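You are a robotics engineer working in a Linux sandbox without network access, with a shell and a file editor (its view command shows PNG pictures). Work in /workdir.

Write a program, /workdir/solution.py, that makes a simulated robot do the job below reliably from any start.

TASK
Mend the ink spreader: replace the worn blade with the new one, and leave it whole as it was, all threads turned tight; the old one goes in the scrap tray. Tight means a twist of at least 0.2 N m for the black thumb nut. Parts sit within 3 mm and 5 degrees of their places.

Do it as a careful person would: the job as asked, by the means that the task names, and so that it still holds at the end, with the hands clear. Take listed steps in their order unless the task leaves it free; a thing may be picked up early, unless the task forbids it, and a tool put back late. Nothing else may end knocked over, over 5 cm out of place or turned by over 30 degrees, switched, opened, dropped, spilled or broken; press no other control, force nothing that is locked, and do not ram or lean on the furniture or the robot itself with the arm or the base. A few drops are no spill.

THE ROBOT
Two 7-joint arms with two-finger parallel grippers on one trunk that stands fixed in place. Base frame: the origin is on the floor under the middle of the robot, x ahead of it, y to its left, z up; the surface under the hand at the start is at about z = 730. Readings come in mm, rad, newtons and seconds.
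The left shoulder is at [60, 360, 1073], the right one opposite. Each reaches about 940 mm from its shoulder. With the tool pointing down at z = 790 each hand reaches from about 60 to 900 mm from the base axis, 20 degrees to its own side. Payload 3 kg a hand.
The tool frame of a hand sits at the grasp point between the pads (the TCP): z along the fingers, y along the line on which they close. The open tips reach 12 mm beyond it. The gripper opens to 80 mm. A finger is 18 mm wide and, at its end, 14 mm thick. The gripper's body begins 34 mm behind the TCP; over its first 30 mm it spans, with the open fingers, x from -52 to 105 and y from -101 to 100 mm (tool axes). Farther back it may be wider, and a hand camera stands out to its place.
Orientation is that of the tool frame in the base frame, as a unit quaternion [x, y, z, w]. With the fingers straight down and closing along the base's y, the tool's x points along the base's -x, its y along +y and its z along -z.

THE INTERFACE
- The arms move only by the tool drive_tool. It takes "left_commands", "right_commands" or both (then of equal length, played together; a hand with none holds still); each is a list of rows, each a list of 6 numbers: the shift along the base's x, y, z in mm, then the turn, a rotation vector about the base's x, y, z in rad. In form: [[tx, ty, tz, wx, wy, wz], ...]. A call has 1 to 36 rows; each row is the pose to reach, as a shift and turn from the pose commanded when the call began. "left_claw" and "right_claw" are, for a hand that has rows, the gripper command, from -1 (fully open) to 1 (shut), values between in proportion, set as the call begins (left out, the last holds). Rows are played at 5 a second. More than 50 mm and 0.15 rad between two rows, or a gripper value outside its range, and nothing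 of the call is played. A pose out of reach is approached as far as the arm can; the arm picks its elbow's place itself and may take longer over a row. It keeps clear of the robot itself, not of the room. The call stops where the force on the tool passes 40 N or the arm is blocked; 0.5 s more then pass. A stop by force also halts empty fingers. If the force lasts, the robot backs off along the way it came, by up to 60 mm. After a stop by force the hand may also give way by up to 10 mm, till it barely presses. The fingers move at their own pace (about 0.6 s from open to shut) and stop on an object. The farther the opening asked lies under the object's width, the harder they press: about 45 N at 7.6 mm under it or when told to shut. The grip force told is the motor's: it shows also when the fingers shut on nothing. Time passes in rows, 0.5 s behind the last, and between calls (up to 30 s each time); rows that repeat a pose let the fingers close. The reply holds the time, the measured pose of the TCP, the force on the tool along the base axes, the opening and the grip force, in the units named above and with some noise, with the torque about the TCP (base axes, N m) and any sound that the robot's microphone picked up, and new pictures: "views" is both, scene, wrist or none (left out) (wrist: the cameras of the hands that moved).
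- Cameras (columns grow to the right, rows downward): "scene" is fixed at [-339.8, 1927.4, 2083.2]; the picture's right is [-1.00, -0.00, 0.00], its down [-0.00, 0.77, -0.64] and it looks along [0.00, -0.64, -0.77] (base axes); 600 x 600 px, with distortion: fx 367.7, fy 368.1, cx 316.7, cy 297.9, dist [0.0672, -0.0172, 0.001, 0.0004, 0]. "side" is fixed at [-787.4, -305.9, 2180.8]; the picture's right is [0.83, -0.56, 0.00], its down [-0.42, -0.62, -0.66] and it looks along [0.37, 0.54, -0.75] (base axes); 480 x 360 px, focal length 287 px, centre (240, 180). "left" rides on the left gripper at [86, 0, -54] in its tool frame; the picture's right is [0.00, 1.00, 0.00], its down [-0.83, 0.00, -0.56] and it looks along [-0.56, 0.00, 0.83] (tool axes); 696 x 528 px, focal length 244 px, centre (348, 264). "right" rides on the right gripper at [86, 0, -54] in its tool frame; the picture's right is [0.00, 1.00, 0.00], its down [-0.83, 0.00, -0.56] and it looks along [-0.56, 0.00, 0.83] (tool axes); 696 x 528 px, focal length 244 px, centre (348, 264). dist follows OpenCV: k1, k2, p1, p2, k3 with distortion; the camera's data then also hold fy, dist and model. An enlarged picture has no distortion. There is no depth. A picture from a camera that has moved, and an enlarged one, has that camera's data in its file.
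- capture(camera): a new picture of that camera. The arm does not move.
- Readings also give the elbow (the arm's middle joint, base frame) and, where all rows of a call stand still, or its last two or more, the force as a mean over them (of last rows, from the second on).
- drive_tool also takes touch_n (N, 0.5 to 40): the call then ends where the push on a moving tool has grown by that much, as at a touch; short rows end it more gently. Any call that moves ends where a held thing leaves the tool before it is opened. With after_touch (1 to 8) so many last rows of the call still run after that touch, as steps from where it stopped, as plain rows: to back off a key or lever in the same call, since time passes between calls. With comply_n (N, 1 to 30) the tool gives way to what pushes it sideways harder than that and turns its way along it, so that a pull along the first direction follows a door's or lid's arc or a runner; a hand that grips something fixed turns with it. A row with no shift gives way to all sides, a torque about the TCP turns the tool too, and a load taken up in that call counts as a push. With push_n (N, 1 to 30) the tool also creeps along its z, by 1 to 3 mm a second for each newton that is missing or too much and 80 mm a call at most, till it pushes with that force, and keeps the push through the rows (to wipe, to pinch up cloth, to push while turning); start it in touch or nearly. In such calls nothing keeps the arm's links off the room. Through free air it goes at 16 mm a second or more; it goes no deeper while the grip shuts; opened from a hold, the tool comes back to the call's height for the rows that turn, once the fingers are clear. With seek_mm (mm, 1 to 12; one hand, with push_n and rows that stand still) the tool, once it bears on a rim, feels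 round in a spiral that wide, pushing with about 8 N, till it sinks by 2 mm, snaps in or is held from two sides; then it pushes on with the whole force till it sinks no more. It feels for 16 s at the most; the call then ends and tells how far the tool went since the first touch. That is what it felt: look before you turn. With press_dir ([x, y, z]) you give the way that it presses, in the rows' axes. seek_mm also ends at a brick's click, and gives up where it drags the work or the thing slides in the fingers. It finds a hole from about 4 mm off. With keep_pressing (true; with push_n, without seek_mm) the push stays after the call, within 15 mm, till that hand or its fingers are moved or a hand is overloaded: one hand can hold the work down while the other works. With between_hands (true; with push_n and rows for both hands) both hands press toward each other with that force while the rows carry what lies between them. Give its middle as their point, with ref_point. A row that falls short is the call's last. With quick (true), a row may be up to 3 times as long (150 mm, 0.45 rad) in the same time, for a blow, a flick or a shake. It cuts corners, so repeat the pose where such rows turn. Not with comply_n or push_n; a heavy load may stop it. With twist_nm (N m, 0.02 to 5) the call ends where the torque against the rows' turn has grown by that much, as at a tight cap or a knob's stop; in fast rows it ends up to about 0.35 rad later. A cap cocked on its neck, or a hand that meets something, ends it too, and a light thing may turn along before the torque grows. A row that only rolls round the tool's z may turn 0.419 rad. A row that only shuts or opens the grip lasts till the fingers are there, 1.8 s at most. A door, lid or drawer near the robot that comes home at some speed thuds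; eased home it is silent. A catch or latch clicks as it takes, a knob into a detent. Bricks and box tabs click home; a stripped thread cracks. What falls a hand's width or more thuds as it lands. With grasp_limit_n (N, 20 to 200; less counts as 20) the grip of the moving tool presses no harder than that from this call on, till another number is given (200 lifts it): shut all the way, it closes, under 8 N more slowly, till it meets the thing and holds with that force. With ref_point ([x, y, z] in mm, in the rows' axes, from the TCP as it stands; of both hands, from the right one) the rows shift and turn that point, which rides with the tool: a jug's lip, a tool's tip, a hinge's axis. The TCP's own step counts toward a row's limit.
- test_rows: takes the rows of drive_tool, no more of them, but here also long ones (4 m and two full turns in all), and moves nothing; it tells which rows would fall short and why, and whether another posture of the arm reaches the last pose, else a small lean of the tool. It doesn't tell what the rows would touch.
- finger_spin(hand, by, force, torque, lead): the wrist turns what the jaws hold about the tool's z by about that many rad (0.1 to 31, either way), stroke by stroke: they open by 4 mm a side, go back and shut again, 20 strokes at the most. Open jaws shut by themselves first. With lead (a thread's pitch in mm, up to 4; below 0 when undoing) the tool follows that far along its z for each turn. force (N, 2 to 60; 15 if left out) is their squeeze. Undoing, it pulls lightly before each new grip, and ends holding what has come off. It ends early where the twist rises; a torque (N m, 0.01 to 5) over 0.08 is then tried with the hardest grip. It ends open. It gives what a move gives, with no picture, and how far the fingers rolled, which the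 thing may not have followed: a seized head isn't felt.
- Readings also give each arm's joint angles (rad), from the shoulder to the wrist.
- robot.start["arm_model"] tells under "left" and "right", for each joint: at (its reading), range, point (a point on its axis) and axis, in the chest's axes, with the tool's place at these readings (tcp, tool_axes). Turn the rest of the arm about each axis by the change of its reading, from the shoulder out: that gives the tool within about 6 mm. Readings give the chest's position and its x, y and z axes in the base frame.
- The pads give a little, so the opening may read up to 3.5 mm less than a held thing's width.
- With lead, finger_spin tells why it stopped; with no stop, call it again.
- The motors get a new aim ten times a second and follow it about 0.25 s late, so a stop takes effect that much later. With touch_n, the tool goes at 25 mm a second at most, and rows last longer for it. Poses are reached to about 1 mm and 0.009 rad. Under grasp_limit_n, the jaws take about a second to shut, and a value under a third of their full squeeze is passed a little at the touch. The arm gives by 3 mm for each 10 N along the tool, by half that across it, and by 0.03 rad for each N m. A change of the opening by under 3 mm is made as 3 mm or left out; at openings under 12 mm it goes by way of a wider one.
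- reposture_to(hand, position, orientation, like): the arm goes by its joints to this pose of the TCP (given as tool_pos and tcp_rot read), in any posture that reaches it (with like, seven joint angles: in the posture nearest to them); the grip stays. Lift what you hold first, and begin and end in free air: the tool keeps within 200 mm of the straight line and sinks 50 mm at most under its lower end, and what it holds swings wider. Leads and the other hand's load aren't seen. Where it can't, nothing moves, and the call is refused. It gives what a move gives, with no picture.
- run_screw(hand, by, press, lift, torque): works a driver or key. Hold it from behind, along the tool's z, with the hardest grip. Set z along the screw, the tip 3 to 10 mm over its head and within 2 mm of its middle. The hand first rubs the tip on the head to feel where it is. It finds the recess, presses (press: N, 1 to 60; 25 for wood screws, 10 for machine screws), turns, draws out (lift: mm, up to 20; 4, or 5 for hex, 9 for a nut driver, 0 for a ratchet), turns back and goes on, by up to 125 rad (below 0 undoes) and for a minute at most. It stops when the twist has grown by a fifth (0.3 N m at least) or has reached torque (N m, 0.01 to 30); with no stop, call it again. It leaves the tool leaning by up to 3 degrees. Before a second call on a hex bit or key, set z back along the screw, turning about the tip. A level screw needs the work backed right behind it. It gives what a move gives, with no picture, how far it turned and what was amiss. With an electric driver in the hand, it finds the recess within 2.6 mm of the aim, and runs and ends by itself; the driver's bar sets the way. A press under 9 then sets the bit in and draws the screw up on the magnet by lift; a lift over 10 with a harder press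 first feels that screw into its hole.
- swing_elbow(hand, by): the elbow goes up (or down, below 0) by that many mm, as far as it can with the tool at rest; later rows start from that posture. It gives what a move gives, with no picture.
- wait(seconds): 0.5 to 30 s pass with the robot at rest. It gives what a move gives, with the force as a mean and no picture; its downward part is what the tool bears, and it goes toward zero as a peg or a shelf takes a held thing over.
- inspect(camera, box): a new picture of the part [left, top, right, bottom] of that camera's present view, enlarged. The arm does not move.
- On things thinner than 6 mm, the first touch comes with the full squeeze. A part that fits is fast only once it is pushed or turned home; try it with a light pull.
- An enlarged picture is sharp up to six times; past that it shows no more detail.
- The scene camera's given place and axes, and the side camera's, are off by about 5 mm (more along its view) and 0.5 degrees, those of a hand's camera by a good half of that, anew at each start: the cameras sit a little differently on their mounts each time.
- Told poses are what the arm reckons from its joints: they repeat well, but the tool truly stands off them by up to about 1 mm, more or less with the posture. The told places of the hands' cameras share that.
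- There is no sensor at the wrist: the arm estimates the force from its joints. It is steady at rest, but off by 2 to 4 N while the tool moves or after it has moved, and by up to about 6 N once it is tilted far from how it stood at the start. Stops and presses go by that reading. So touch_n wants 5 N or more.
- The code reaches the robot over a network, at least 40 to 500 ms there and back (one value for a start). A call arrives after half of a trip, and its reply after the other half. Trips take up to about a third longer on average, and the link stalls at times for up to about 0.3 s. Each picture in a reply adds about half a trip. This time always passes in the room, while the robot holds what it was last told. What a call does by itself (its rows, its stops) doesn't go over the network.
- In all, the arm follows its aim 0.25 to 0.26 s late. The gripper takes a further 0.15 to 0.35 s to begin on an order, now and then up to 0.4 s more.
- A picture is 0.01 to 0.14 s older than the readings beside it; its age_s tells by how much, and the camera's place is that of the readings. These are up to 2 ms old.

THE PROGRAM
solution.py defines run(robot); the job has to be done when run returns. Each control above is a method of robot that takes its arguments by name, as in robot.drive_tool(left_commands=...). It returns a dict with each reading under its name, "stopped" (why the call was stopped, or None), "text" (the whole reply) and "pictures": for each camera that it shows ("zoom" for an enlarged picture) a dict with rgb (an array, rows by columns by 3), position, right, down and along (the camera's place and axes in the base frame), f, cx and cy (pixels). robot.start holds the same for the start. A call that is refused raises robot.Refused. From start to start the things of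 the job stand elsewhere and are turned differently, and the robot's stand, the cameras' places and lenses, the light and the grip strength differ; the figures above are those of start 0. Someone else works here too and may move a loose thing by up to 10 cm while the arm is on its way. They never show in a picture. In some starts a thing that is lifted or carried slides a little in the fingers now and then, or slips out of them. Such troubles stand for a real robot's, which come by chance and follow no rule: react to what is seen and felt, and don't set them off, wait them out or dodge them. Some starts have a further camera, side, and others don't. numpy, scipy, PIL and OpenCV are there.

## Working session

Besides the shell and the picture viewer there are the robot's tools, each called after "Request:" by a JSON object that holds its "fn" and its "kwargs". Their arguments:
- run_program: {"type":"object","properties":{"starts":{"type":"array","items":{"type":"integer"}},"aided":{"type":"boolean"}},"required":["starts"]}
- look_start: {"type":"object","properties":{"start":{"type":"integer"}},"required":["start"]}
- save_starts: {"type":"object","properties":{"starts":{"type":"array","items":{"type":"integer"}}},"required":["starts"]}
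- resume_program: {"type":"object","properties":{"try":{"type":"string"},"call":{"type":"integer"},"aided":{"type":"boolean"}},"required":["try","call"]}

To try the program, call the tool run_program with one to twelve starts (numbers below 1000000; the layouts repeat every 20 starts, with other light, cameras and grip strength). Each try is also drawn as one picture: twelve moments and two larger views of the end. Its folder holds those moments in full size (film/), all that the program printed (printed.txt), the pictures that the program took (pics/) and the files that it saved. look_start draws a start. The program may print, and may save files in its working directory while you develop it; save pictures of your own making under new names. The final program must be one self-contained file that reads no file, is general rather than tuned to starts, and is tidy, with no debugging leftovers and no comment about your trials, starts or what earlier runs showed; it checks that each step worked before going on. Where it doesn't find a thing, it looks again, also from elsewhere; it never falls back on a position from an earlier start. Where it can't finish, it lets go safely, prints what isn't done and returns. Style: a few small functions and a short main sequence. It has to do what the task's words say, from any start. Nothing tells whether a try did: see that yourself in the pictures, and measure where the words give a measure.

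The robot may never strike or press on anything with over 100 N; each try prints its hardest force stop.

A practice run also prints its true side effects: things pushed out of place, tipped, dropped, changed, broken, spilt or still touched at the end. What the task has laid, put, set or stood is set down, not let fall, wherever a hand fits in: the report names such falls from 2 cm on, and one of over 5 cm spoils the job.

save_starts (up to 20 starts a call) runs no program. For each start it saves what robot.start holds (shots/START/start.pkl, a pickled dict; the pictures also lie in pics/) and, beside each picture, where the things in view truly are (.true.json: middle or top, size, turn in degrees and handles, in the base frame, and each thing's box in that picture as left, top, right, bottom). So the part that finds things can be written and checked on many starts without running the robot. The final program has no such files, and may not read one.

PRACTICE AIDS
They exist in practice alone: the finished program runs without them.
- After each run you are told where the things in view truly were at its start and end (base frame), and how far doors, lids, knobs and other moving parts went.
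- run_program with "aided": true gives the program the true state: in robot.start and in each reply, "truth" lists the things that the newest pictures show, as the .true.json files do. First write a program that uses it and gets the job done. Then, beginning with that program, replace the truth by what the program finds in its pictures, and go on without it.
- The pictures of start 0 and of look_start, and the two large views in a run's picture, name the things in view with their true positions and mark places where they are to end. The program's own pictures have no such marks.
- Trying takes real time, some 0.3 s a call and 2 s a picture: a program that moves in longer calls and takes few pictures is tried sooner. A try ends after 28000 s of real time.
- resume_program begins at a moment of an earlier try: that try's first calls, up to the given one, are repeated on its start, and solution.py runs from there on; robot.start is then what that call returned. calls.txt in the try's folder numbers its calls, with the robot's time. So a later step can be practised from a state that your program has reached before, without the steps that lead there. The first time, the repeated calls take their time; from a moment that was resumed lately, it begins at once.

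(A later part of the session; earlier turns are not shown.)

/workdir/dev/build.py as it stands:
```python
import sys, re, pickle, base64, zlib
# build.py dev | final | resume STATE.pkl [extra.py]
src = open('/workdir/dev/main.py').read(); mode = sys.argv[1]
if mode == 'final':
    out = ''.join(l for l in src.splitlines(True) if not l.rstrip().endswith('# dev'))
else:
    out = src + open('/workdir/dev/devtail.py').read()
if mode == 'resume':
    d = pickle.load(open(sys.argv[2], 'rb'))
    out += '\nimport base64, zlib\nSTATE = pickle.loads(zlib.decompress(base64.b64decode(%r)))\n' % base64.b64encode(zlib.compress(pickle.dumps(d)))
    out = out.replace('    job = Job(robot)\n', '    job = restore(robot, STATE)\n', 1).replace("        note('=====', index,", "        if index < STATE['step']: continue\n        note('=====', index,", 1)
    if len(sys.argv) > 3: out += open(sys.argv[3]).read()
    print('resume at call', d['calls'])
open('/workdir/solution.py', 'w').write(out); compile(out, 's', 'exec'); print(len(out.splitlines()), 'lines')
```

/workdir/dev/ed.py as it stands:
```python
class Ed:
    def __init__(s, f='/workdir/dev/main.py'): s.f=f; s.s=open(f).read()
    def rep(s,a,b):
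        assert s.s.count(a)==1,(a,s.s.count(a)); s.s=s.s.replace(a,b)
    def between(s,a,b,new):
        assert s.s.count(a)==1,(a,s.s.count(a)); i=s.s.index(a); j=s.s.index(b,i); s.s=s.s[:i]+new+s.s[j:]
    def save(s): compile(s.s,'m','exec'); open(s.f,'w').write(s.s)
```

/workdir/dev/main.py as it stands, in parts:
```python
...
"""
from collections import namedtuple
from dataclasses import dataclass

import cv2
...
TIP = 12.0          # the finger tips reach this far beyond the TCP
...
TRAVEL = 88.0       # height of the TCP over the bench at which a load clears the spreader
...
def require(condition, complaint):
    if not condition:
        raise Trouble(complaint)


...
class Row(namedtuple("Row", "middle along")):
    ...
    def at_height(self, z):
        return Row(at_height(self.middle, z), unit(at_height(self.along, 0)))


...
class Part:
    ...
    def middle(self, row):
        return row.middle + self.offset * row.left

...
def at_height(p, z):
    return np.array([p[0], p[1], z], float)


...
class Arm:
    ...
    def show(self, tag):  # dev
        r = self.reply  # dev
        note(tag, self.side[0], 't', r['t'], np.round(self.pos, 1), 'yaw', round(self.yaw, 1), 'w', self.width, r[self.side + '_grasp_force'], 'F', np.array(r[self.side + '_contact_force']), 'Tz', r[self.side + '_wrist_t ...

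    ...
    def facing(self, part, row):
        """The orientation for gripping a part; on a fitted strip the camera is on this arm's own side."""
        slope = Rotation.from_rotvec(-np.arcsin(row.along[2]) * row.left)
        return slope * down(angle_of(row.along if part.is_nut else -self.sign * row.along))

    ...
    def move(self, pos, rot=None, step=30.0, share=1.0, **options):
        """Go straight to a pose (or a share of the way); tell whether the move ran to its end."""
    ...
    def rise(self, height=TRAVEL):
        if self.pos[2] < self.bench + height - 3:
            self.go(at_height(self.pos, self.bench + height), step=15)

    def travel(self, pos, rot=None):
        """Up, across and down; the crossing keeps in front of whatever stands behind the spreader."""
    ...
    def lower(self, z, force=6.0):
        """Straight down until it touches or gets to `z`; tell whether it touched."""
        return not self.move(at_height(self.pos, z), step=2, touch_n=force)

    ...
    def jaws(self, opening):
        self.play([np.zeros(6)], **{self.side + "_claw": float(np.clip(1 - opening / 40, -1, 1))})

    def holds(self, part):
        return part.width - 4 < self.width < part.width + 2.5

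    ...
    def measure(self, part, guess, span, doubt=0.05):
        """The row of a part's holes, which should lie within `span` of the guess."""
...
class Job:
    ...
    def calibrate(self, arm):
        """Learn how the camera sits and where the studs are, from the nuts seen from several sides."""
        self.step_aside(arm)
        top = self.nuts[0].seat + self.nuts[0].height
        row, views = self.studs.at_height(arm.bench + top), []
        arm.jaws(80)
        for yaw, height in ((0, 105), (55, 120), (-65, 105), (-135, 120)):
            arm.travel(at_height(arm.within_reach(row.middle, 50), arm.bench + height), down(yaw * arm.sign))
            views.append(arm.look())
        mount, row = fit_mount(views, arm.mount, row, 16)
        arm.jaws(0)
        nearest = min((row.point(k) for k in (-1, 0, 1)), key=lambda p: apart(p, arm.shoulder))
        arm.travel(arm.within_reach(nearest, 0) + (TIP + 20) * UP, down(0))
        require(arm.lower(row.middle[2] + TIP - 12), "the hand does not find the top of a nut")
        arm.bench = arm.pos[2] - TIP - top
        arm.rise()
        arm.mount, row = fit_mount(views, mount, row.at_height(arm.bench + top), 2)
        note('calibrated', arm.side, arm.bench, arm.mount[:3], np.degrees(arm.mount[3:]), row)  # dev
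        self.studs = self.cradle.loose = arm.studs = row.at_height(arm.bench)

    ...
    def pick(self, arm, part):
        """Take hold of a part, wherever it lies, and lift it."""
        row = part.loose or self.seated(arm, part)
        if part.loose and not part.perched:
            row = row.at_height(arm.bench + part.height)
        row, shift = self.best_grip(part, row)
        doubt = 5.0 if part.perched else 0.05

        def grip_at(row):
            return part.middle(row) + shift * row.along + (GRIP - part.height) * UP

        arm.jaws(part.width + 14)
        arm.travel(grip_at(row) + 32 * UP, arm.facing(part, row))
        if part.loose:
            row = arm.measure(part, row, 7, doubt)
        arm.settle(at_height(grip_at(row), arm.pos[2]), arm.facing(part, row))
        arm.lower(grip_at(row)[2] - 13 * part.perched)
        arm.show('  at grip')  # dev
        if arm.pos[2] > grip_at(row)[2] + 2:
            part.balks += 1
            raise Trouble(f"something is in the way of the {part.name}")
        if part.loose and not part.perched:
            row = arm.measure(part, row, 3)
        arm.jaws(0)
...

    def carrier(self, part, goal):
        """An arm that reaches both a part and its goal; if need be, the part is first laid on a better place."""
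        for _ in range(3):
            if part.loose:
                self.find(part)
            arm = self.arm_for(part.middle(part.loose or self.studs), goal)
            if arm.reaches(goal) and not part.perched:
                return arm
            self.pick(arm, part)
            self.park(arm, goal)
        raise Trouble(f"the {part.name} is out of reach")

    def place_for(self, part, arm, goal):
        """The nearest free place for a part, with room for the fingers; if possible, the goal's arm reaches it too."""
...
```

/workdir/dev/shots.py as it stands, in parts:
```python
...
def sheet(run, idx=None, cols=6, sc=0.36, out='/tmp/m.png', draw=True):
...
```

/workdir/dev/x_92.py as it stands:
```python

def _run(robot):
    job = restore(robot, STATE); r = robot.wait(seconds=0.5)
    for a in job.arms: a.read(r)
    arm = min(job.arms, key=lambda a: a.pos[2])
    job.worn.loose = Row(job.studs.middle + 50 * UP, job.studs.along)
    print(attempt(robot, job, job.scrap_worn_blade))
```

Request:
{"fn": "run_program", "kwargs": {"starts": [0,1,2,3,4,5,6,7,8,12], "aided": true}}

```text
start 0: the program ran to its end; ended at 1504 s after 961 calls; force stops 0; side effects: none; picture: runs/037_start0/film.png
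truly, at the start (base frame, mm): new blade middle [645.0, -108.0, 734.0], turned 14.0 degrees; long clamp bar middle [731.0, 90.0, 768.0], turned -90.0 degrees; black thumb nut middle [731.0, 155.0, 780.0], turned -90.0 degrees; black thumb nut middle [731.0, 90.0, 780.0], turned -90.0 degrees; black thumb nut middle [731.0, 25.0, 780.0], turned -90.0 degrees; worn blade middle [718.0, 90.0, 758.0], turned -90.0 degrees; blade scrap top [685.0, 310.0, 734.0], turned -86.0 degrees; scrap tray middle [685.0, 310.0, 742.0], turned -86.0 degrees; squeegee handle middle [765.0, 90.0, 760.0], turned -90.0 degrees; red lock middle [595.0, 590.0, 740.0], turned -75.0 degrees; drop block middle [700.0, 540.0, 742.0], turned -100.0 degrees
truly, at the end (base frame, mm): new blade middle [718.0, 90.0, 758.0], turned -90.0 degrees; long clamp bar middle [731.0, 91.0, 768.0], turned -90.0 degrees; black thumb nut middle [730.0, 155.0, 780.0], turned -90.0 degrees; black thumb nut middle [731.0, 90.0, 780.0], turned -91.0 degrees; black thumb nut middle [731.0, 25.0, 780.0], turned -86.0 degrees; worn blade middle [686.0, 306.0, 738.0], turned 4.0 degrees; blade scrap top [685.0, 308.0, 734.0], turned -86.0 degrees; red thumb nut middle [630.0, -485.0, 737.0], turned -90.0 degrees; red lock middle [595.0, 590.0, 740.0], turned -75.0 degrees; corner guide middle [645.0, -560.0, 738.0], turned 4.0 degrees; red thumb nut middle [695.0, -485.0, 737.0], turned -90.0 degrees; scrap tray middle [685.0, 308.0, 742.0], turned -86.0 degrees; drop block middle [700.0, 540.0, 742.0], turned -100.0 degrees; letter r block middle [595.0, 700.0, 742.0], turned -165.0 degrees; corner guide middle [727.0, -560.0, 738.0], turned -85.0 degrees
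retry: lift_bar the clamp bar slipped out of the hand
retry: lift_bar something is in the way of the clamp bar
retry: lift_bar something is in the way of the clamp bar
retry: fit_strip the clamp bar slipped out of the hand
The blade is replaced and the three nuts are tight.

start 1: the program ran to its end; ended at 996 s after 560 calls; force stops 0; side effects: none; picture: runs/037_start1/film.png
truly, at the start (base frame, mm): new blade middle [628.0, -243.0, 734.0], turned -79.0 degrees; long clamp bar middle [731.0, -60.0, 768.0], turned -90.0 degrees; black thumb nut middle [731.0, 5.0, 780.0], turned -90.0 degrees; black thumb nut middle [731.0, -60.0, 780.0], turned -90.0 degrees; black thumb nut middle [731.0, -125.0, 780.0], turned -90.0 degrees; worn blade middle [718.0, -60.0, 758.0], turned -90.0 degrees; blade scrap top [698.0, 202.0, 734.0], turned -74.0 degrees; scrap tray middle [698.0, 202.0, 742.0], turned -74.0 degrees; drop block middle [700.0, 390.0, 742.0], turned -100.0 degrees; squeegee handle middle [765.0, -60.0, 760.0], turned -90.0 degrees; red lock middle [595.0, 440.0, 740.0], turned -75.0 degrees; letter t block middle [805.0, 395.0, 742.0], turned 80.0 degrees; letter r block middle [595.0, 550.0, 742.0], turned -165.0 degrees
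truly, at the end (base frame, mm): new blade middle [628.0, -243.0, 734.0], turned -79.0 degrees; long clamp bar middle [548.0, 3.0, 735.0], turned -90.0 degrees; black thumb nut middle [658.0, 16.0, 738.0], turned 23.0 degrees; black thumb nut middle [584.0, -59.0, 737.0], turned 33.0 degrees; black thumb nut middle [557.0, -149.0, 737.0], turned -94.0 degrees; worn blade middle [698.0, -25.0, 754.0], turned -85.0 degrees; blade scrap top [698.0, 202.0, 734.0], turned -74.0 degrees; red lock middle [595.0, 440.0, 740.0], turned -75.0 degrees; letter r block middle [595.0, 550.0, 742.0], turned -165.0 degrees; drop block middle [700.0, 390.0, 742.0], turned -100.0 degrees; letter n block middle [590.0, 670.0, 742.0], turned -82.0 degrees; red thumb nut middle [630.0, -635.0, 737.0], turned -90.0 degrees
retry: unscrew the thumb nut slipped out of the hand
retry: unscrew the thumb nut slipped out of the hand
retry: lift_bar the clamp bar slipped out of the hand
retry: scrap_worn_blade the worn blade slipped out of the hand
retry: scrap_worn_blade the worn blade is not where it should be
retry: scrap_worn_blade the worn blade is not where it should be
retry: scrap_worn_blade the worn blade is not where it should be
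retry: scrap_worn_blade the worn blade is not where it should be
retry: scrap_worn_blade the worn blade is not where it should be
retry: scrap_worn_blade the worn blade is not where it should be
retry: scrap_worn_blade the worn blade is not where it should be
Stopped while putting the worn blade in the scrap tray: the worn blade is not where it should be. Not done: putting the worn blade in the scrap tray; fitting the new blade; fitting the clamp bar; screwing nut 1 on; screwing nut 3 on; screwing nut 2 on

start 2: the program ran to its end; ended at 1679 s after 1004 calls; force stops 0; side effects: none; picture: runs/037_start2/film.png
truly, at the start (base frame, mm): new blade middle [594.0, -324.0, 734.0], turned 180.0 degrees; long clamp bar middle [681.0, -60.0, 768.0], turned -90.0 degrees; black thumb nut middle [681.0, 5.0, 780.0], turned -90.0 degrees; black thumb nut middle [681.0, -60.0, 780.0], turned -90.0 degrees; black thumb nut middle [681.0, -125.0, 780.0], turned -90.0 degrees; worn blade middle [668.0, -60.0, 758.0], turned -90.0 degrees; blade scrap top [822.0, 224.0, 734.0], turned -82.0 degrees; squeegee handle middle [715.0, -60.0, 760.0], turned -90.0 degrees; drop block middle [650.0, 390.0, 742.0], turned -100.0 degrees; scrap tray middle [822.0, 224.0, 742.0], turned -82.0 degrees; red lock middle [545.0, 440.0, 740.0], turned -75.0 degrees
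truly, at the end (base frame, mm): new blade middle [668.0, -59.0, 758.0], turned -90.0 degrees; long clamp bar middle [681.0, -59.0, 768.0], turned -90.0 degrees; black thumb nut middle [681.0, 5.0, 780.0], turned -91.0 degrees; black thumb nut middle [681.0, -60.0, 780.0], turned -100.0 degrees; black thumb nut middle [681.0, -125.0, 780.0], turned -88.0 degrees; worn blade middle [819.0, 221.0, 738.0], turned 8.0 degrees; blade scrap top [823.0, 223.0, 734.0], turned -82.0 degrees; drop block middle [650.0, 390.0, 742.0], turned -100.0 degrees; red thumb nut middle [580.0, -635.0, 737.0], turned -90.0 degrees; letter n block middle [540.0, 670.0, 742.0], turned -82.0 degrees; red thumb nut middle [645.0, -635.0, 737.0], turned -90.0 degrees
retry: lift_bar the clamp bar slipped out of the hand
retry: lift_bar the clamp bar slipped out of the hand
retry: lift_bar the clamp bar slipped out of the hand
retry: scrap_worn_blade the worn blade slipped out of the hand
retry: fit_strip the clamp bar is not where it should be
The blade is replaced and the three nuts are tight.

start 3: the program ran to its end; ended at 1812 s after 1069 calls; force stops 0; side effects: none; picture: runs/037_start3/film.png
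truly, at the start (base frame, mm): new blade middle [449.0, -154.0, 734.0], turned 105.0 degrees; long clamp bar middle [581.0, -60.0, 768.0], turned -90.0 degrees; black thumb nut middle [581.0, 5.0, 780.0], turned -90.0 degrees; black thumb nut middle [581.0, -60.0, 780.0], turned -90.0 degrees; black thumb nut middle [581.0, -125.0, 780.0], turned -90.0 degrees; worn blade middle [568.0, -60.0, 758.0], turned -90.0 degrees; blade scrap top [511.0, 208.0, 734.0], turned -86.0 degrees; letter t block middle [655.0, 395.0, 742.0], turned 80.0 degrees; scrap tray middle [511.0, 208.0, 742.0], turned -86.0 degrees; drop block middle [550.0, 390.0, 742.0], turned -100.0 degrees; red thumb nut middle [545.0, -635.0, 737.0], turned -90.0 degrees; short clamp bar middle [680.0, -635.0, 735.0], turned 1.0 degrees; squeegee handle middle [615.0, -60.0, 760.0], turned -90.0 degrees; red lock middle [445.0, 440.0, 740.0], turned -75.0 degrees; red thumb nut middle [480.0, -635.0, 737.0], turned -90.0 degrees; corner guide middle [577.0, -710.0, 738.0], turned -85.0 degrees
truly, at the end (base frame, mm): new blade middle [569.0, -60.0, 758.0], turned -89.0 degrees; long clamp bar middle [581.0, -60.0, 768.0], turned -90.0 degrees; black thumb nut middle [581.0, 6.0, 780.0], turned -55.0 degrees; black thumb nut middle [581.0, -59.0, 780.0], turned -87.0 degrees; black thumb nut middle [582.0, -124.0, 780.0], turned -88.0 degrees; worn blade middle [511.0, 206.0, 738.0], turned 4.0 degrees; blade scrap top [511.0, 207.0, 734.0], turned -86.0 degrees; red lock middle [445.0, 440.0, 740.0], turned -75.0 degrees; letter r block middle [445.0, 550.0, 742.0], turned -165.0 degrees; drop block middle [550.0, 390.0, 742.0], turned -100.0 degrees; red thumb nut middle [480.0, -635.0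, 737.0], turned -90.0 degrees; scrap tray middle [511.0, 207.0, 742.0], turned -86.0 degrees; letter n block middle [440.0, 670.0, 742.0], turned -82.0 degrees; letter t block middle [655.0, 395.0, 742.0], turned 80.0 degrees; red thumb nut middle [545.0, -635.0, 737.0], turned -90.0 degrees; corner guide middle [495.0, -710.0, 738.0], turned 4.0 degrees
retry: unscrew the thumb nut slipped out of the hand
retry: lift_bar the clamp bar slipped out of the hand
retry: lift_bar the clamp bar slipped out of the hand
retry: fit_strip the new blade slipped out of the hand
retry: fit_strip the new blade slipped out of the hand
retry: fit_strip the clamp bar is not where it should be
The blade is replaced and the three nuts are tight.

start 4: the program ran to its end; ended at 1809 s after 913 calls; force stops 0; side effects: none; picture: runs/037_start4/film.png
truly, at the start (base frame, mm): new blade middle [735.0, -151.0, 734.0], turned -151.0 degrees; long clamp bar middle [681.0, 90.0, 768.0], turned -90.0 degrees; black thumb nut middle [681.0, 155.0, 780.0], turned -90.0 degrees; black thumb nut middle [681.0, 90.0, 780.0], turned -90.0 degrees; black thumb nut middle [681.0, 25.0, 780.0], turned -90.0 degrees; worn blade middle [668.0, 90.0, 758.0], turned -90.0 degrees; blade scrap top [633.0, 368.0, 734.0], turned -98.0 degrees; scrap tray middle [633.0, 368.0, 742.0], turned -98.0 degrees; squeegee handle middle [715.0, 90.0, 760.0], turned -90.0 degrees; drop block middle [650.0, 540.0, 742.0], turned -100.0 degrees; letter t block middle [755.0, 545.0, 742.0], turned 80.0 degrees; red lock middle [545.0, 590.0, 740.0], turned -75.0 degrees; red thumb nut middle [580.0, -485.0, 737.0], turned -90.0 degrees; red thumb nut middle [645.0, -485.0, 737.0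], turned -90.0 degrees; squeegee leaflet middle [968.0, 190.0, 863.0], turned -89.0 degrees
truly, at the end (base frame, mm): new blade middle [668.0, 91.0, 758.0], turned -90.0 degrees; long clamp bar middle [681.0, 91.0, 768.0], turned -90.0 degrees; black thumb nut middle [680.0, 155.0, 780.0], turned 107.0 degrees; black thumb nut middle [681.0, 90.0, 780.0], turned -89.0 degrees; black thumb nut middle [681.0, 25.0, 780.0], turned -93.0 degrees; worn blade middle [632.0, 366.0, 738.0], turned -8.0 degrees; blade scrap top [632.0, 367.0, 734.0], turned -98.0 degrees; red thumb nut middle [580.0, -485.0, 737.0], turned -90.0 degrees; red lock middle [545.0, 590.0, 740.0], turned -75.0 degrees; scrap tray middle [632.0, 367.0, 742.0], turned -98.0 degrees; corner guide middle [595.0, -560.0, 738.0], turned 4.0 degrees; red thumb nut middle [645.0, -485.0, 737.0], turned -90.0 degrees; drop block middle [650.0, 540.0, 742.0], turned -100.0 degrees; corner guide middle [677.0, -560.0, 738.0], turned -85.0 degrees; letter r block middle [545.0, 700.0, 742.0], turned -165.0 degrees
retry: unscrew the thumb nut slipped out of the hand
retry: lift_bar the clamp bar slipped out of the hand
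retry: lift_bar the clamp bar slipped out of the hand
retry: scrap_worn_blade the worn blade slipped out of the hand
The blade is replaced and the three nuts are tight.

start 5: the program ran to its end; ended at 1775 s after 1055 calls; force stops 0; side effects: none; picture: runs/037_start5/film.png
truly, at the start (base frame, mm): new blade middle [626.0, 176.0, 734.0], turned 70.0 degrees; long clamp bar middle [731.0, 90.0, 768.0], turned -90.0 degrees; black thumb nut middle [731.0, 155.0, 780.0], turned -90.0 degrees; black thumb nut middle [731.0, 90.0, 780.0], turned -90.0 degrees; black thumb nut middle [731.0, 25.0, 780.0], turned -90.0 degrees; worn blade middle [718.0, 90.0, 758.0], turned -90.0 degrees; blade scrap top [733.0, 380.0, 734.0], turned -101.0 degrees; scrap tray middle [733.0, 380.0, 742.0], turned -101.0 degrees; red lock middle [595.0, 590.0, 740.0], turned -75.0 degrees; drop block middle [700.0, 540.0, 742.0], turned -100.0 degrees
truly, at the end (base frame, mm): new blade middle [718.0, 92.0, 758.0], turned -90.0 degrees; long clamp bar middle [730.0, 91.0, 768.0], turned -90.0 degrees; black thumb nut middle [731.0, 156.0, 780.0], turned -80.0 degrees; black thumb nut middle [731.0, 91.0, 780.0], turned -98.0 degrees; black thumb nut middle [731.0, 26.0, 780.0], turned -106.0 degrees; worn blade middle [732.0, 379.0, 738.0], turned -11.0 degrees; blade scrap top [733.0, 379.0, 734.0], turned -101.0 degrees; red thumb nut middle [630.0, -485.0, 737.0], turned -90.0 degrees; red lock middle [595.0, 590.0, 740.0], turned -75.0 degrees; corner guide middle [645.0, -560.0, 738.0], turned 4.0 degrees; red thumb nut middle [695.0, -485.0, 737.0], turned -90.0 degrees; drop block middle [700.0, 540.0, 742.0], turned -100.0 degrees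; scrap tray middle [733.0, 379.0, 742.0], turned -101.0 degrees; letter r block middle [595.0, 700.0, 742.0], turned -165.0 degrees; corner guide middle [727.0, -560.0, 738.0], turned -85.0 degrees
retry: lift_bar the clamp bar slipped out of the hand
retry: lift_bar the clamp bar slipped out of the hand
retry: lift_bar the clamp bar is not where it should be
retry: lift_bar the clamp bar slipped out of the hand
retry: lift_bar the clamp bar slipped out of the hand
retry: screw_on the thumb nut slipped out of the hand
The blade is replaced and the three nuts are tight.

start 6: the program ran to its end; ended at 1722 s after 974 calls; force stops 0; side effects: none; picture: runs/037_start6/film.png
truly, at the start (base frame, mm): new blade middle [635.0, -201.0, 734.0], turned -180.0 degrees; long clamp bar middle [731.0, 40.0, 768.0], turned -90.0 degrees; black thumb nut middle [731.0, 105.0, 780.0], turned -90.0 degrees; black thumb nut middle [731.0, 40.0, 780.0], turned -90.0 degrees; black thumb nut middle [731.0, -25.0, 780.0], turned -90.0 degrees; worn blade middle [718.0, 40.0, 758.0], turned -90.0 degrees; blade scrap top [667.0, 286.0, 734.0], turned -83.0 degrees; scrap tray middle [667.0, 286.0, 742.0], turned -83.0 degrees; drop block middle [700.0, 490.0, 742.0], turned -100.0 degrees; red lock middle [595.0, 540.0, 740.0], turned -75.0 degrees; letter t block middle [805.0, 495.0, 742.0], turned 80.0 degrees; letter r block middle [595.0, 650.0, 742.0], turned -165.0 degrees; squeegee handle middle [765.0, 40.0, 760.0], turned -90.0 degrees; red thumb nut middle [630.0, -535.0, 737.0], turned -90.0 degrees
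truly, at the end (base frame, mm): new blade middle [718.0, 39.0, 758.0], turned -90.0 degrees; long clamp bar middle [732.0, 39.0, 768.0], turned -90.0 degrees; black thumb nut middle [731.0, 105.0, 780.0], turned -66.0 degrees; black thumb nut middle [731.0, 40.0, 780.0], turned -98.0 degrees; black thumb nut middle [730.0, -25.0, 780.0], turned 33.0 degrees; worn blade middle [668.0, 287.0, 738.0], turned 7.0 degrees; blade scrap top [667.0, 286.0, 734.0], turned -83.0 degrees; red lock middle [595.0, 540.0, 740.0], turned -75.0 degrees; red thumb nut middle [630.0, -535.0, 737.0], turned -90.0 degrees; letter r block middle [595.0, 650.0, 742.0], turned -165.0 degrees; scrap tray middle [667.0, 286.0, 742.0], turned -83.0 degrees; drop block middle [700.0, 490.0, 742.0], turned -100.0 degrees; corner guide middle [645.0, -610.0, 738.0], turned 4.0 degrees; red thumb nut middle [695.0, -535.0, 737.0], turned -90.0 degrees
retry: unscrew the thumb nut slipped out of the hand
retry: unscrew the thumb nut slipped out of the hand
retry: lift_bar the clamp bar slipped out of the hand
retry: lift_bar the clamp bar slipped out of the hand
retry: lift_bar the clamp bar slipped out of the hand
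retry: screw_on the thumb nut is not where it should be
The blade is replaced and the three nuts are tight.

start 7: the program ran to its end; ended at 1690 s after 1053 calls; force stops 0; side effects: none; picture: runs/037_start7/film.png
truly, at the start (base frame, mm): new blade middle [585.0, -196.0, 734.0], turned -6.0 degrees; long clamp bar middle [681.0, 40.0, 768.0], turned -90.0 degrees; black thumb nut middle [681.0, 105.0, 780.0], turned -90.0 degrees; black thumb nut middle [681.0, 40.0, 780.0], turned -90.0 degrees; black thumb nut middle [681.0, -25.0, 780.0], turned -90.0 degrees; worn blade middle [668.0, 40.0, 758.0], turned -90.0 degrees; blade scrap top [742.0, 346.0, 734.0], turned -75.0 degrees; red lock middle [545.0, 540.0, 740.0], turned -75.0 degrees; drop block middle [650.0, 490.0, 742.0], turned -100.0 degrees; scrap tray middle [742.0, 346.0, 742.0], turned -75.0 degrees; squeegee handle middle [715.0, 40.0, 760.0], turned -90.0 degrees
truly, at the end (base frame, mm): new blade middle [668.0, 40.0, 758.0], turned -90.0 degrees; long clamp bar middle [681.0, 40.0, 768.0], turned -90.0 degrees; black thumb nut middle [680.0, 105.0, 780.0], turned -90.0 degrees; black thumb nut middle [681.0, 40.0, 780.0], turned -92.0 degrees; black thumb nut middle [681.0, -25.0, 780.0], turned -9.0 degrees; worn blade middle [743.0, 347.0, 738.0], turned 15.0 degrees; blade scrap top [742.0, 346.0, 734.0], turned -75.0 degrees; red lock middle [545.0, 540.0, 740.0], turned -75.0 degrees; red thumb nut middle [580.0, -535.0, 737.0], turned -90.0 degrees; drop block middle [650.0, 490.0, 742.0], turned -100.0 degrees; letter r block middle [545.0, 650.0, 742.0], turned -165.0 degrees; red thumb nut middle [645.0, -535.0, 737.0], turned -90.0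 degrees; corner guide middle [595.0, -610.0, 738.0], turned 4.0 degrees; corner guide middle [677.0, -610.0, 738.0], turned -85.0 degrees
retry: unscrew the thumb nut slipped out of the hand
retry: scrap_worn_blade the worn blade slipped out of the hand
retry: fit_strip the new blade slipped out of the hand
retry: fit_strip the new blade slipped out of the hand
retry: fit_strip the clamp bar slipped out of the hand
The blade is replaced and the three nuts are tight.

start 8: the program ran to its end; ended at 875 s after 498 calls; force stops 0; side effects: none; picture: runs/037_start8/film.png
truly, at the start (base frame, mm): new blade middle [605.0, -324.0, 734.0], turned 164.0 degrees; long clamp bar middle [631.0, -110.0, 768.0], turned -90.0 degrees; black thumb nut middle [631.0, -45.0, 780.0], turned -90.0 degrees; black thumb nut middle [631.0, -110.0, 780.0], turned -90.0 degrees; black thumb nut middle [631.0, -175.0, 780.0], turned -90.0 degrees; worn blade middle [618.0, -110.0, 758.0], turned -90.0 degrees; blade scrap top [578.0, 159.0, 734.0], turned -85.0 degrees; scrap tray middle [578.0, 159.0, 742.0], turned -85.0 degrees; squeegee handle middle [665.0, -110.0, 760.0], turned -90.0 degrees; drop block middle [600.0, 340.0, 742.0], turned -100.0 degrees; red lock middle [495.0, 390.0, 740.0], turned -75.0 degrees; red thumb nut middle [530.0, -685.0, 737.0], turned -90.0 degrees; red thumb nut middle [595.0, -685.0, 737.0], turned -90.0 degrees
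truly, at the end (base frame, mm): new blade middle [605.0, -324.0, 734.0], turned 164.0 degrees; long clamp bar middle [544.0, -109.0, 735.0], turned -90.0 degrees; black thumb nut middle [481.0, -19.0, 737.0], turned -94.0 degrees; black thumb nut middle [483.0, -108.0, 737.0], turned -91.0 degrees; black thumb nut middle [479.0, -200.0, 737.0], turned -96.0 degrees; worn blade middle [599.0, -111.0, 755.0], turned -90.0 degrees; blade scrap top [578.0, 159.0, 734.0], turned -85.0 degrees; red lock middle [495.0, 390.0, 740.0], turned -75.0 degrees; letter r block middle [495.0, 500.0, 742.0], turned -165.0 degrees; drop block middle [600.0, 340.0, 742.0], turned -100.0 degrees; letter n block middle [490.0, 620.0, 742.0], turned -82.0 degrees; red thumb nut middle [530.0, -685.0, 737.0], turned -90.0 degrees; letter t block middle [705.0, 345.0, 742.0], turned 80.0 degrees; scrap tray middle [578.0, 159.0, 742.0], turned -85.0 degrees; red thumb nut middle [595.0, -685.0, 737.0], turned -90.0 degrees; leaf block middle [495.0, 740.0, 742.0], turned -10.0 degrees
retry: scrap_worn_blade the worn blade slipped out of the hand
retry: scrap_worn_blade the worn blade slipped out of the hand
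retry: scrap_worn_blade the worn blade slipped out of the hand
retry: scrap_worn_blade the hand does not hold the worn blade
retry: scrap_worn_blade the worn blade is not where it should be
retry: scrap_worn_blade the worn blade is not where it should be
retry: scrap_worn_blade the worn blade is not where it should be
retry: scrap_worn_blade the worn blade is not where it should be
Stopped while putting the worn blade in the scrap tray: the worn blade is not where it should be. Not done: putting the worn blade in the scrap tray; fitting the new blade; fitting the clamp bar; screwing nut 1 on; screwing nut 3 on; screwing nut 2 on

start 12: the program ran to its end; ended at 1661 s after 1065 calls; force stops 0; side effects: none; picture: runs/037_start12/film.png
truly, at the start (base frame, mm): new blade middle [442.0, -76.0, 734.0], turned 93.0 degrees; long clamp bar middle [581.0, 40.0, 768.0], turned -90.0 degrees; black thumb nut middle [581.0, 105.0, 780.0], turned -90.0 degrees; black thumb nut middle [581.0, 40.0, 780.0], turned -90.0 degrees; black thumb nut middle [581.0, -25.0, 780.0], turned -90.0 degrees; worn blade middle [568.0, 40.0, 758.0], turned -90.0 degrees; blade scrap top [531.0, 244.0, 734.0], turned -70.0 degrees; scrap tray middle [531.0, 244.0, 742.0], turned -70.0 degrees; squeegee handle middle [615.0, 40.0, 760.0], turned -90.0 degrees; drop block middle [550.0, 490.0, 742.0], turned -100.0 degrees; letter t block middle [655.0, 495.0, 742.0], turned 80.0 degrees; red lock middle [445.0, 540.0, 740.0], turned -75.0 degrees; squeegee leaflet middle [853.0, 85.0, 863.0], turned -86.0 degrees
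truly, at the end (base frame, mm): new blade middle [569.0, 41.0, 758.0], turned -90.0 degrees; long clamp bar middle [581.0, 40.0, 768.0], turned -91.0 degrees; black thumb nut middle [581.0, 106.0, 780.0], turned -90.0 degrees; black thumb nut middle [581.0, 41.0, 780.0], turned -103.0 degrees; black thumb nut middle [581.0, -24.0, 780.0], turned 46.0 degrees; worn blade middle [530.0, 243.0, 738.0], turned 20.0 degrees; blade scrap top [530.0, 243.0, 734.0], turned -70.0 degrees; red lock middle [445.0, 540.0, 740.0], turned -75.0 degrees; red thumb nut middle [480.0, -535.0, 737.0], turned -90.0 degrees; drop block middle [550.0, 490.0, 742.0], turned -100.0 degrees; red thumb nut middle [545.0, -535.0, 737.0], turned -90.0 degrees; corner guide middle [495.0, -610.0, 738.0], turned 4.0 degrees; scrap tray middle [530.0, 243.0, 742.0], turned -70.0 degrees; letter r block middle [445.0, 650.0, 742.0], turned -165.0 degrees; corner guide middle [577.0, -610.0, 738.0], turned -85.0 degrees; letter t block middle [655.0, 495.0, 742.0], turned 80.0 degrees
retry: unscrew the thumb nut slipped out of the hand
retry: screw_on the thumb nut slipped out of the hand
retry: screw_on the thumb nut slipped out of the hand
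retry: screw_on the thumb nut slipped out of the hand
retry: screw_on the thumb nut slipped out of the hand
retry: screw_on a nut has slid in the fingers
The blade is replaced and the three nuts are tight.
```

```bash
cd /workdir; for s in 1 8; do sed -n '/===== 7/,$p' runs/037_start$s/log.txt | grep -v "oblong\|ends\|found  $" | cut -c1-200 | head -$([ $s = 1 ] && echo 22 || echo 52); echo; done
```

```text
===== 7 putting the worn blade in the scrap tray calls 331
    settle 7 [-0.66  0.08  0.1 ] [-0.16 -0.    0.16]
  at grip l t 636.8 [718.5 -59.1 770.3] yaw -90.0 w 63.5 0.1 F [-2.   1.4 -1.2] Tz 0.01 q [ 0.5  0.1  0.9 -1. ]  
  lifted l t 640.5 [718.3 -59.7 799.7] yaw -90.2 w 49.6 37.3 F [-1.2 -0.3 -4.4] Tz -0.03 q [ 0.5  0.1  1.  -1. ]  
DROP 80 worn blade 0 hand [-17.  53.  89.] [([-33.0, 35.0, 24.0], -85.0, 35)]
   STOP l t 647.7 [714.3  -6.9 818.7] yaw -68.5 w 0.0 22.2 F [-1.3 -0.2 -1.6] Tz -0.04 q [ 0.5  0.   1.3 -0.7] the held thing left the tool 
TROUBLE the worn blade slipped out of the hand
   strip 83 worn blade Row(middle=array([706.48, -25.13, 766.2 ]), along=array([-0.09,  0.99, -0.05])) 0.77 [np.float32(0.9870047), np.float32(0.9939816)]
   found  perched
   strip 86 worn blade Row(middle=array([707.54, -23.84, 764.2 ]), along=array([ 0.08, -0.99,  0.08])) 0.76 [np.float32(0.9846744), np.float32(0.9951332)]
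   found  perched
    match 87 hole_outline [712.47 -88.46 769.13] [ 1.05 -4.96] 0.27 
    match 88 hole_outline [707.54 -23.84 764.2 ] [ 0. -4.] 0.31 
    match 89 hole_outline [702.6   40.79 759.27] [-1.2  -1.11] 0.53 
TROUBLE the worn blade is not where it should be
   strip 93 worn blade Row(middle=array([708.58, -23.83, 762.2 ]), along=array([ 0.08, -0.99,  0.08])) 0.71 [np.float32(0.9881387), np.float32(0.9905809)]
   found  perched
    match 94 hole_outline [713.47 -88.46 767.1 ] [ 0.23 -2.8 ] 0.25 
    match 95 hole_outline [708.58 -23.83 762.2 ] [-2.39 -4.23] 0.3 
    match 96 hole_outline [703.68  40.8  757.3 ] [-2.19 -2.3 ] 0.57 
TROUBLE the worn blade is not where it should be
   strip 100 worn blade Row(middle=array([708.11, -23.31, 763.2 ]), along=array([-0.07,  0.99, -0.09])) 0.74 [np.float32(0.9839459), np.float32(0.99122363)]

===== 7 putting the worn blade in the scrap tray calls 256
    settle 7 [0.05 0.26 0.5 ] [ 0.08 -0.08  0.13]
  at grip l t 513.9 [ 617.4 -110.   769. ] yaw -90.2 w 64.0 0.0 F [-0.4 -0.3  0.3] Tz 0.11 q [ 0.5  0.3  1.4 -0.7]  
DROP 64 worn blade 0 hand [-13.  -1.  65.] [([-13.0, -0.0, 28.0], -90.0, 0)]
TROUBLE the worn blade slipped out of the hand
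   strip 67 worn blade Row(middle=array([ 628.84, -109.46,  764.  ]), along=array([-0.01,  1.  ,  0.02])) 0.32 [np.float32(0.6929898), np.float32(0.67817116)]
   caught Row(middle=array([ 629.99, -109.24,  767.  ]), along=array([-0.01, -1.  , -0.06])) 0.37
   found fitted 
    settle 7 [ 0.35 -0.04 -0.1 ] [-0.08 -0.24 -0.19]
  at grip l t 572.6 [ 617.9 -109.2  769.1] yaw -89.8 w 63.7 0.0 F [-1.3 -0.8 -0.1] Tz -0.02 q [ 0.4  0.4  1.3 -0.6]  
  lifted l t 576.8 [ 617.7 -109.9  799.3] yaw -89.8 w 49.7 47.1 F [-2.9 -0.5 -3.4] Tz -0.03 q [ 0.4  0.4  1.4 -0.6]  
DROP 68 worn blade 0 hand [-13.   0.  88.] [([-14.0, -0.0, 28.0], -90.0, 0)]
   STOP l t 582.5 [ 617.8 -109.3  817.8] yaw -89.8 w 0.0 36.6 F [-1.  -0.9 -1.2] Tz 0.1 q [ 0.4  0.5  1.4 -0.6] the held thing left the tool 
TROUBLE the worn blade slipped out of the hand
   strip 71 worn blade Row(middle=array([ 628.25, -108.76,  764.  ]), along=array([-0.01, -1.  ,  0.02])) 0.41 [np.float32(0.661759), np.float32(0.6401756)]
   caught Row(middle=array([ 629.56, -109.14,  767.  ]), along=array([-0.01,  1.  , -0.06])) 0.42
   found fitted 
    settle 7 [-0.45 -0.04 -0.1 ] [-0.08  0.08  0.13]
  at grip l t 630.7 [ 617.6 -109.5  770.1] yaw -90.2 w 64.0 0.0 F [-2.  -0.9  0. ] Tz 0.02 q [ 0.3  0.6  1.3 -0.6]  
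  lifted l t 634.9 [ 617.5 -109.3  799.9] yaw -90.2 w 49.5 47.1 F [-0.6  0.  -2.7] Tz 0.03 q [ 0.2  0.6  1.4 -0.5]  
   STOP l t 636.1 [ 617.3 -109.2  818.1] yaw -90.2 w 25.0 0.1 F [-1.2 -0.8 -1.6] Tz 0.08 q [ 0.2  0.6  1.4 -0.6] stopped in row 3 (left hand): the held thing left the tool 
TROUBLE the worn blade slipped out of the hand
   strip 75 worn blade Row(middle=array([ 619.95, -108.66,  783.  ]), along=array([0.01, 1.  , 0.  ])) 0.76 [np.float32(0.5622657), np.float32(0.574048)]
   found  perched
   strip 78 worn blade Row(middle=array([ 618.46, -109.56,  785.  ]), along=array([0.01, 1.  , 0.  ])) 0.75 [np.float32(0.56655174), np.float32(0.5851691)]
   found  perched
    match 79 hole_outline [ 617.95 -174.56  785.  ] [1.4  1.11] 0.28 
    match 80 hole_outline [ 618.46 -109.56  785.  ] [2.54 1.57] 0.4 
    match 81 hole_outline [618.96 -44.56 785.  ] [ 1.66 -0.23] 0.52 
   measure worn blade [ 2.88 -0.08 -2.61] [-0.86  0.   -0.22] 0.05
    settle 3 [0.04 0.11 0.3 ] [ 0.05 -0.08 -0.02]
  at grip l t 704.1 [ 608.2 -133.5  775.8] yaw -89.7 w 64.0 0.1 F [-2.5 -0.8  0.1] Tz 0.06 q [ 0.3  0.6  1.3 -0.5]  
TROUBLE the hand does not hold the worn blade
  SHORT of [ 608.3 -134.6  818.1] False [0.265, 1.054, 0.667, 1.319, -0.684, 0.995, -0.515]
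   l t 710.1 [ 608.3 -133.2  813.3] yaw -89.7 w 20.3 0.1 F [-0.5  0.  -0.2] Tz 0.08 q [ 0.3  0.7  1.3 -0.5]  
   strip 85 worn blade Row(middle=array([ 599.96, -111.96,  768.  ]), along=array([ 0.01, -1.  , -0.02])) 0.68 [np.float32(1.0), np.float32(1.0)]
   found  perched
    match 86 hole_outline [ 600.45 -176.95  767.01] [ 2.74 -5.81] 0.24 
    match 87 hole_outline [ 599.96 -111.96  768.  ] [ 3.09 -2.48] 0.28 
    match 88 hole_outline [599.46 -46.97 768.99] [2.22 0.7 ] 0.26 
TROUBLE the worn blade is not where it should be
   strip 92 worn blade Row(middle=array([ 600.46, -111.56,  768.  ]), along=array([-0.01,  1.  ,  0.02])) 0.74 [np.float32(1.0), np.float32(1.0)]
   found  perched
    match 93 hole_outline [ 600.95 -176.55  767.01] [ 1.98 -5.54] 0.21 
    match 94 hole_outline [ 600.46 -111.56  768.  ] [ 2.48 -2.77] 0.27 
    match 95 hole_outline [599.96 -46.57 768.99] [1.57 1.9 ] 0.25 
TROUBLE the worn blade is not where it should be
   strip 99 worn blade Row(middle=array([ 599.46, -110.65,  770.  ]), along=array([-0.02, -1.  ,  0.02])) 0.72 [np.float32(1.0), np.float32(1.0)]
   found  perched
    match 100 hole_outline [ 598.46 -175.64  771.  ] [3.76 0.76] 0.26 
    match 101 hole_outline [ 599.46 -110.65  770.  ] [1.87 0.82] 0.25 
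    match 102 hole_outline [600.46 -45.67 769.  ] [ 0.79 -0.55] 0.3 
```

```bash
cd /workdir/dev; python3 -c "
from shots import *
import cv2, numpy as np
sheet('037_start1', [83,87,88,89,90], cols=5, sc=0.42, out='/tmp/a.png')
sheet('037_start8', [75,79,80,81,82,85,86,87,88,89], cols=5, sc=0.42, out='/tmp/b.png')
cv2.imwrite('/tmp/m.png', np.vstack([cv2.imread('/tmp/a.png'), cv2.imread('/tmp/b.png')]))"
```

```text
(no output)
```

View /tmp/m.png

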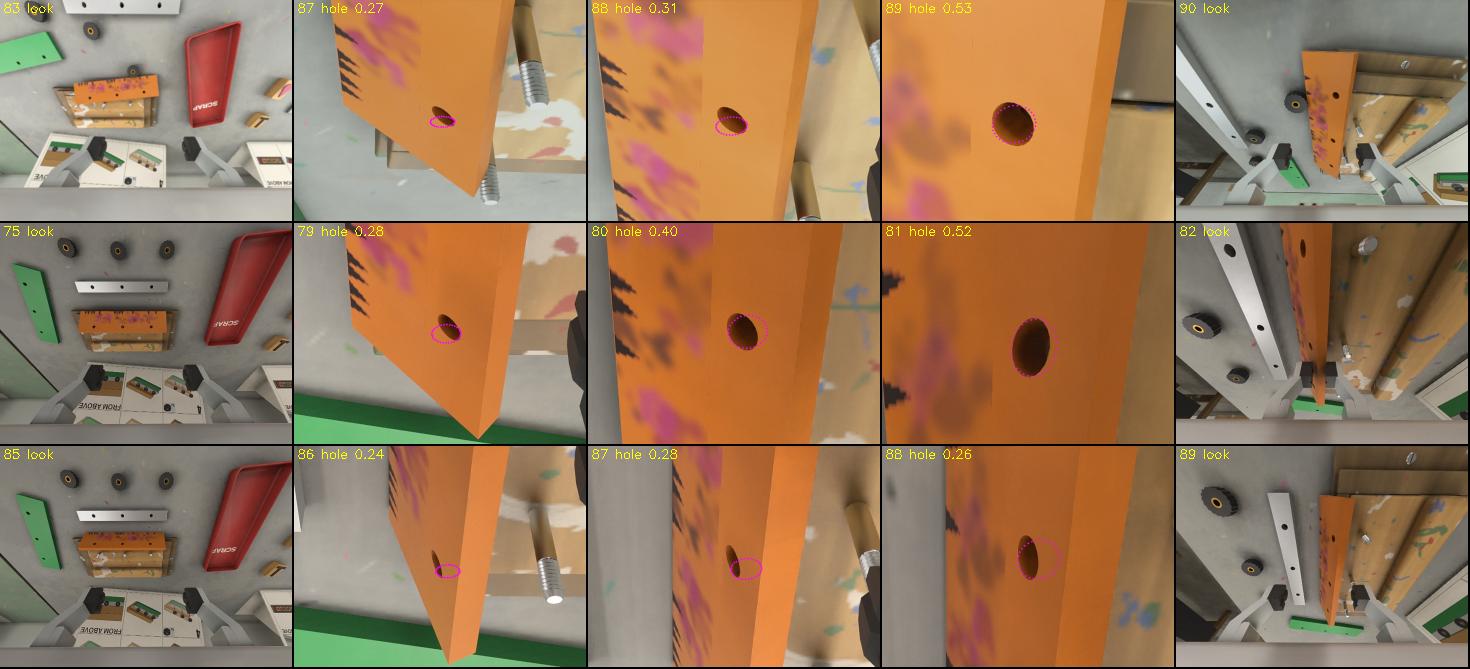

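```bash
cd /workdir/dev; python3 - <<'E'
from ed import Ed
e = Ed()
e.rep('from collections import namedtuple\n', 'from collections import namedtuple\nfrom contextlib import suppress\n')
e.rep('''        doubt = 5.0 if part.perched else 0.05
''', '')
e.rep('''        if part.loose:
            row = arm.measure(part, row, 7, doubt)
''', '''        if part.perched:
            with suppress(Trouble):     # the holes of a leaning part do not match their outline
                row = arm.measure(part, row, 7, doubt=5.0)
        elif part.loose:
            row = arm.measure(part, row, 7)
''')
e.rep('''        arm.jaws(0)
        require(arm.holds(part), f"the hand does not hold the {part.name}")
''', '''        arm.jaws(0)
        arm.show('  gripped')  # dev
        if part.is_strip and part.height - 4 < arm.width < part.width - 4:
            self.lay_flat(arm, part, shift)
        require(arm.holds(part), f"the hand does not hold the {part.name}")
''')
e.rep('''    def carrier(self, part, goal):''', '''    def lay_flat(self, arm, strip, shift):
        """Carry a strip that stands on edge between the fingers to a free place, and tip it over."""
        place = self.place_for(strip, arm, None).at_height(arm.bench + strip.height)
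        foot = strip.middle(place) + shift * place.along - strip.width / 2 * place.left
        arm.rise(TRAVEL + strip.width)
        arm.travel(at_height(foot, arm.pos[2]), arm.facing(strip, place))
        arm.lower(arm.bench + TIP)
        arm.show('  on edge')  # dev
        arm.jaws(60)
        arm.rise(TIP + 0.8 * strip.width)
        arm.move(arm.pos + 45 * place.left, step=5, touch_n=10)
        arm.rise()
        strip.loose = place

    def carrier(self, part, goal):''')
e.save()
E
cd ..; grep -n " 647.7 s" runs/037_start1/calls.txt; grep -n " 636.1 s\| 710.1 s" runs/037_start8/calls.txt; sed -i 's/    job.worn.loose = Row(job.studs.middle + 50 \* UP, job.studs.along)/    job.worn.loose = Row(job.studs.middle + 50 * UP, job.studs.along); arm.jaws(58)/' dev/x_92.py; python3 dev/build.py resume runs/037_start1/state07.pkl dev/x_92.py
```

```text
356:356 647.7 s drive_tool
348:348 636.1 s drive_tool
391:391 710.1 s drive_tool
resume at call 331
1104 lines
```

Request:
{"fn": "resume_program", "kwargs": {"try": "037_start1", "call": 356}}

```text
start 1: the program ran to its end; ended at 888 s after 145 calls; force stops 0; side effects: none; picture: runs/038_start1/film.png
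truly, at the start (base frame, mm): new blade middle [628.0, -243.0, 734.0], turned -79.0 degrees; long clamp bar middle [731.0, -60.0, 768.0], turned -90.0 degrees; black thumb nut middle [731.0, 5.0, 780.0], turned -90.0 degrees; black thumb nut middle [731.0, -60.0, 780.0], turned -90.0 degrees; black thumb nut middle [731.0, -125.0, 780.0], turned -90.0 degrees; worn blade middle [718.0, -60.0, 758.0], turned -90.0 degrees; blade scrap top [698.0, 202.0, 734.0], turned -74.0 degrees; scrap tray middle [698.0, 202.0, 742.0], turned -74.0 degrees; drop block middle [700.0, 390.0, 742.0], turned -100.0 degrees; squeegee handle middle [765.0, -60.0, 760.0], turned -90.0 degrees; red lock middle [595.0, 440.0, 740.0], turned -75.0 degrees; letter t block middle [805.0, 395.0, 742.0], turned 80.0 degrees; letter r block middle [595.0, 550.0, 742.0], turned -165.0 degrees
truly, at the end (base frame, mm): new blade middle [628.0, -243.0, 734.0], turned -79.0 degrees; long clamp bar middle [548.0, 3.0, 735.0], turned -90.0 degrees; black thumb nut middle [643.0, 20.0, 737.0], turned 21.0 degrees; black thumb nut middle [584.0, -59.0, 737.0], turned 33.0 degrees; black thumb nut middle [557.0, -149.0, 737.0], turned -94.0 degrees; worn blade middle [699.0, 202.0, 738.0], turned -164.0 degrees; blade scrap top [699.0, 202.0, 734.0], turned -74.0 degrees; scrap tray middle [699.0, 202.0, 742.0], turned -74.0 degrees; drop block middle [700.0, 390.0, 742.0], turned -100.0 degrees; letter t block middle [805.0, 395.0, 742.0], turned 80.0 degrees; red lock middle [595.0, 440.0, 740.0], turned -75.0 degrees; squeegee handle middle [764.0, -59.0, 760.0], turned -90.0 degrees; letter r block middle [595.0, 550.0, 742.0], turned -165.0 degrees; squeegee leaflet middle [999.0, -98.0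, 863.0], turned -99.0 degrees; red thumb nut middle [630.0, -635.0, 737.0], turned -90.0 degrees
retry: scrap_worn_blade something is in the way of the worn blade
retry: scrap_worn_blade the hand does not hold the worn blade
None
```

```bash
cd /workdir; grep -v "oblong\|ends\|found  $\|match" runs/038_start1/log.txt | cut -c1-200; python3 dev/build.py resume runs/037_start8/state07.pkl dev/x_92.py
```

```text
   strip 82 worn blade Row(middle=array([701.6 , -27.21, 761.2 ]), along=array([0.01, 1.  , 0.  ])) 0.72 [np.float32(1.0), np.float32(1.0)]
  rake r t 688.5 [680.3 -59.1 764. ] yaw 0.5 w 0.0 28.8 F [0.4 0.3 3.5] Tz 0.25 q [0.2 0.3 1.6 0.7] stopped in row 14 (right hand): TOUCH 
  raked r t 706.3 [620.4 -59.2 818.5] yaw -0.1 w 0.0 28.8 F [ 0.7  1.4 -0.1] Tz 0.16 q [0.2 0.3 1.9 0.7]  
   strip 84 worn blade Row(middle=array([701.6 , -27.21, 761.2 ]), along=array([0.01, 1.  , 0.  ])) 0.75 [np.float32(1.0), np.float32(1.0)]
   found  perched
   measure worn blade [0.39 0.17 1.04] [-1.4  -0.    0.04] 0.02
    settle 7 [0.58 0.72 0.3 ] [-0.04  0.08  0.14]
  at grip l t 743.8 [689.4 -50.4 791.1] yaw -89.4 w 63.9 0.0 F [ 0.3  1.2 -1.7] Tz 0.02 q [ 0.6 -0.1  1.2 -1. ] stopped in row 8 (left hand): TOUCH 
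TROUBLE something is in the way of the worn blade
   strip 91 worn blade Row(middle=array([700.1 , -26.61, 763.2 ]), along=array([-0.02, -1.  ,  0.03])) 0.74 [np.float32(1.0), np.float32(1.0)]
   found  perched
    settle 7 [-0.52  0.   -0.1 ] [0.01 0.18 0.12]
  at grip l t 797.4 [686.8 -38.5 766.8] yaw -91.5 w 63.9 0.2 F [-1.3  0.4 -3.2] Tz 0.02 q [ 0.7 -0.2  1.3 -1.2] stopped in row 21 (left hand): TOUCH 
  gripped l t 798.8 [686.6 -37.8 772.1] yaw -91.8 w 17.8 37.3 F [-2.8  4.4  8. ] Tz -0.29 q [ 0.7 -0.2  1.3 -1.2]  
  SHORT of [686.6 -37.8 868.4] False [0.712, 0.852, -0.208, 1.342, 0.23, 0.955, -1.155]
   l t 801.1 [686.7 -38.3 862.5] yaw -91.5 w 8.7 37.2 F [-0.8  0.2 -2.8] Tz 0.01 q [ 0.7 -0.2  1.3 -1.2]  
  on edge l t 815.6 [621.2 318.8 786.9] yaw -0.1 w 8.5 37.1 F [ 0.2 -0.7 -2.7] Tz -0.03 q [ 0.6 -0.5  2.1 -0.3] stopped in row 8 (left hand): TOUCH 
TROUBLE the hand does not hold the worn blade
   strip 98 worn blade Row(middle=array([608. , 274. , 737.4]), along=array([ 1.  , -0.01,  0.  ])) 0.75 [np.float32(0.0), np.float32(0.03018189)]
   measure worn blade [-1.69  0.    0.03] [-0.   -0.05 -0.03] 0.12
    settle 6 [-0.22  0.2  -0.5 ] [ 0.11 -0.21 -0.03]
  at grip l t 860.2 [582.4 287.9 746.2] yaw -180.5 w 64.0 0.2 F [-0.4  0.5 -1.9] Tz 0.03 q [ 0.3 -0.1  2.2 -3.1]  
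   measure worn blade [ 0.44 -0.08 -0.06] [-0.   -0.08  0.02] 0.18
  gripped l t 866.1 [582.3 287.8 746.2] yaw -180.5 w 49.2 37.0 F [-0.5 -0.4 -2. ] Tz 0.0 q [ 0.3 -0.1  2.2 -3.1]  
  lifted l t 868.5 [582.4 287.3 776.2] yaw -180.5 w 49.2 36.5 F [-0.9  0.4 -3.2] Tz 0.0 q [ 0.3 -0.1  2.3 -3.1]  
  in tray l t 882.1 [722.6 208.9 750.5] yaw 16.7 w 49.2 37.1 F [-2.2  0.9 -2.5] Tz -0.04 q [ 0.8 -0.6  1.6  0.1] stopped in row 20 (left hand): TOUCH 
   walls [0.8 0.8]
resume at call 256
1104 lines
```

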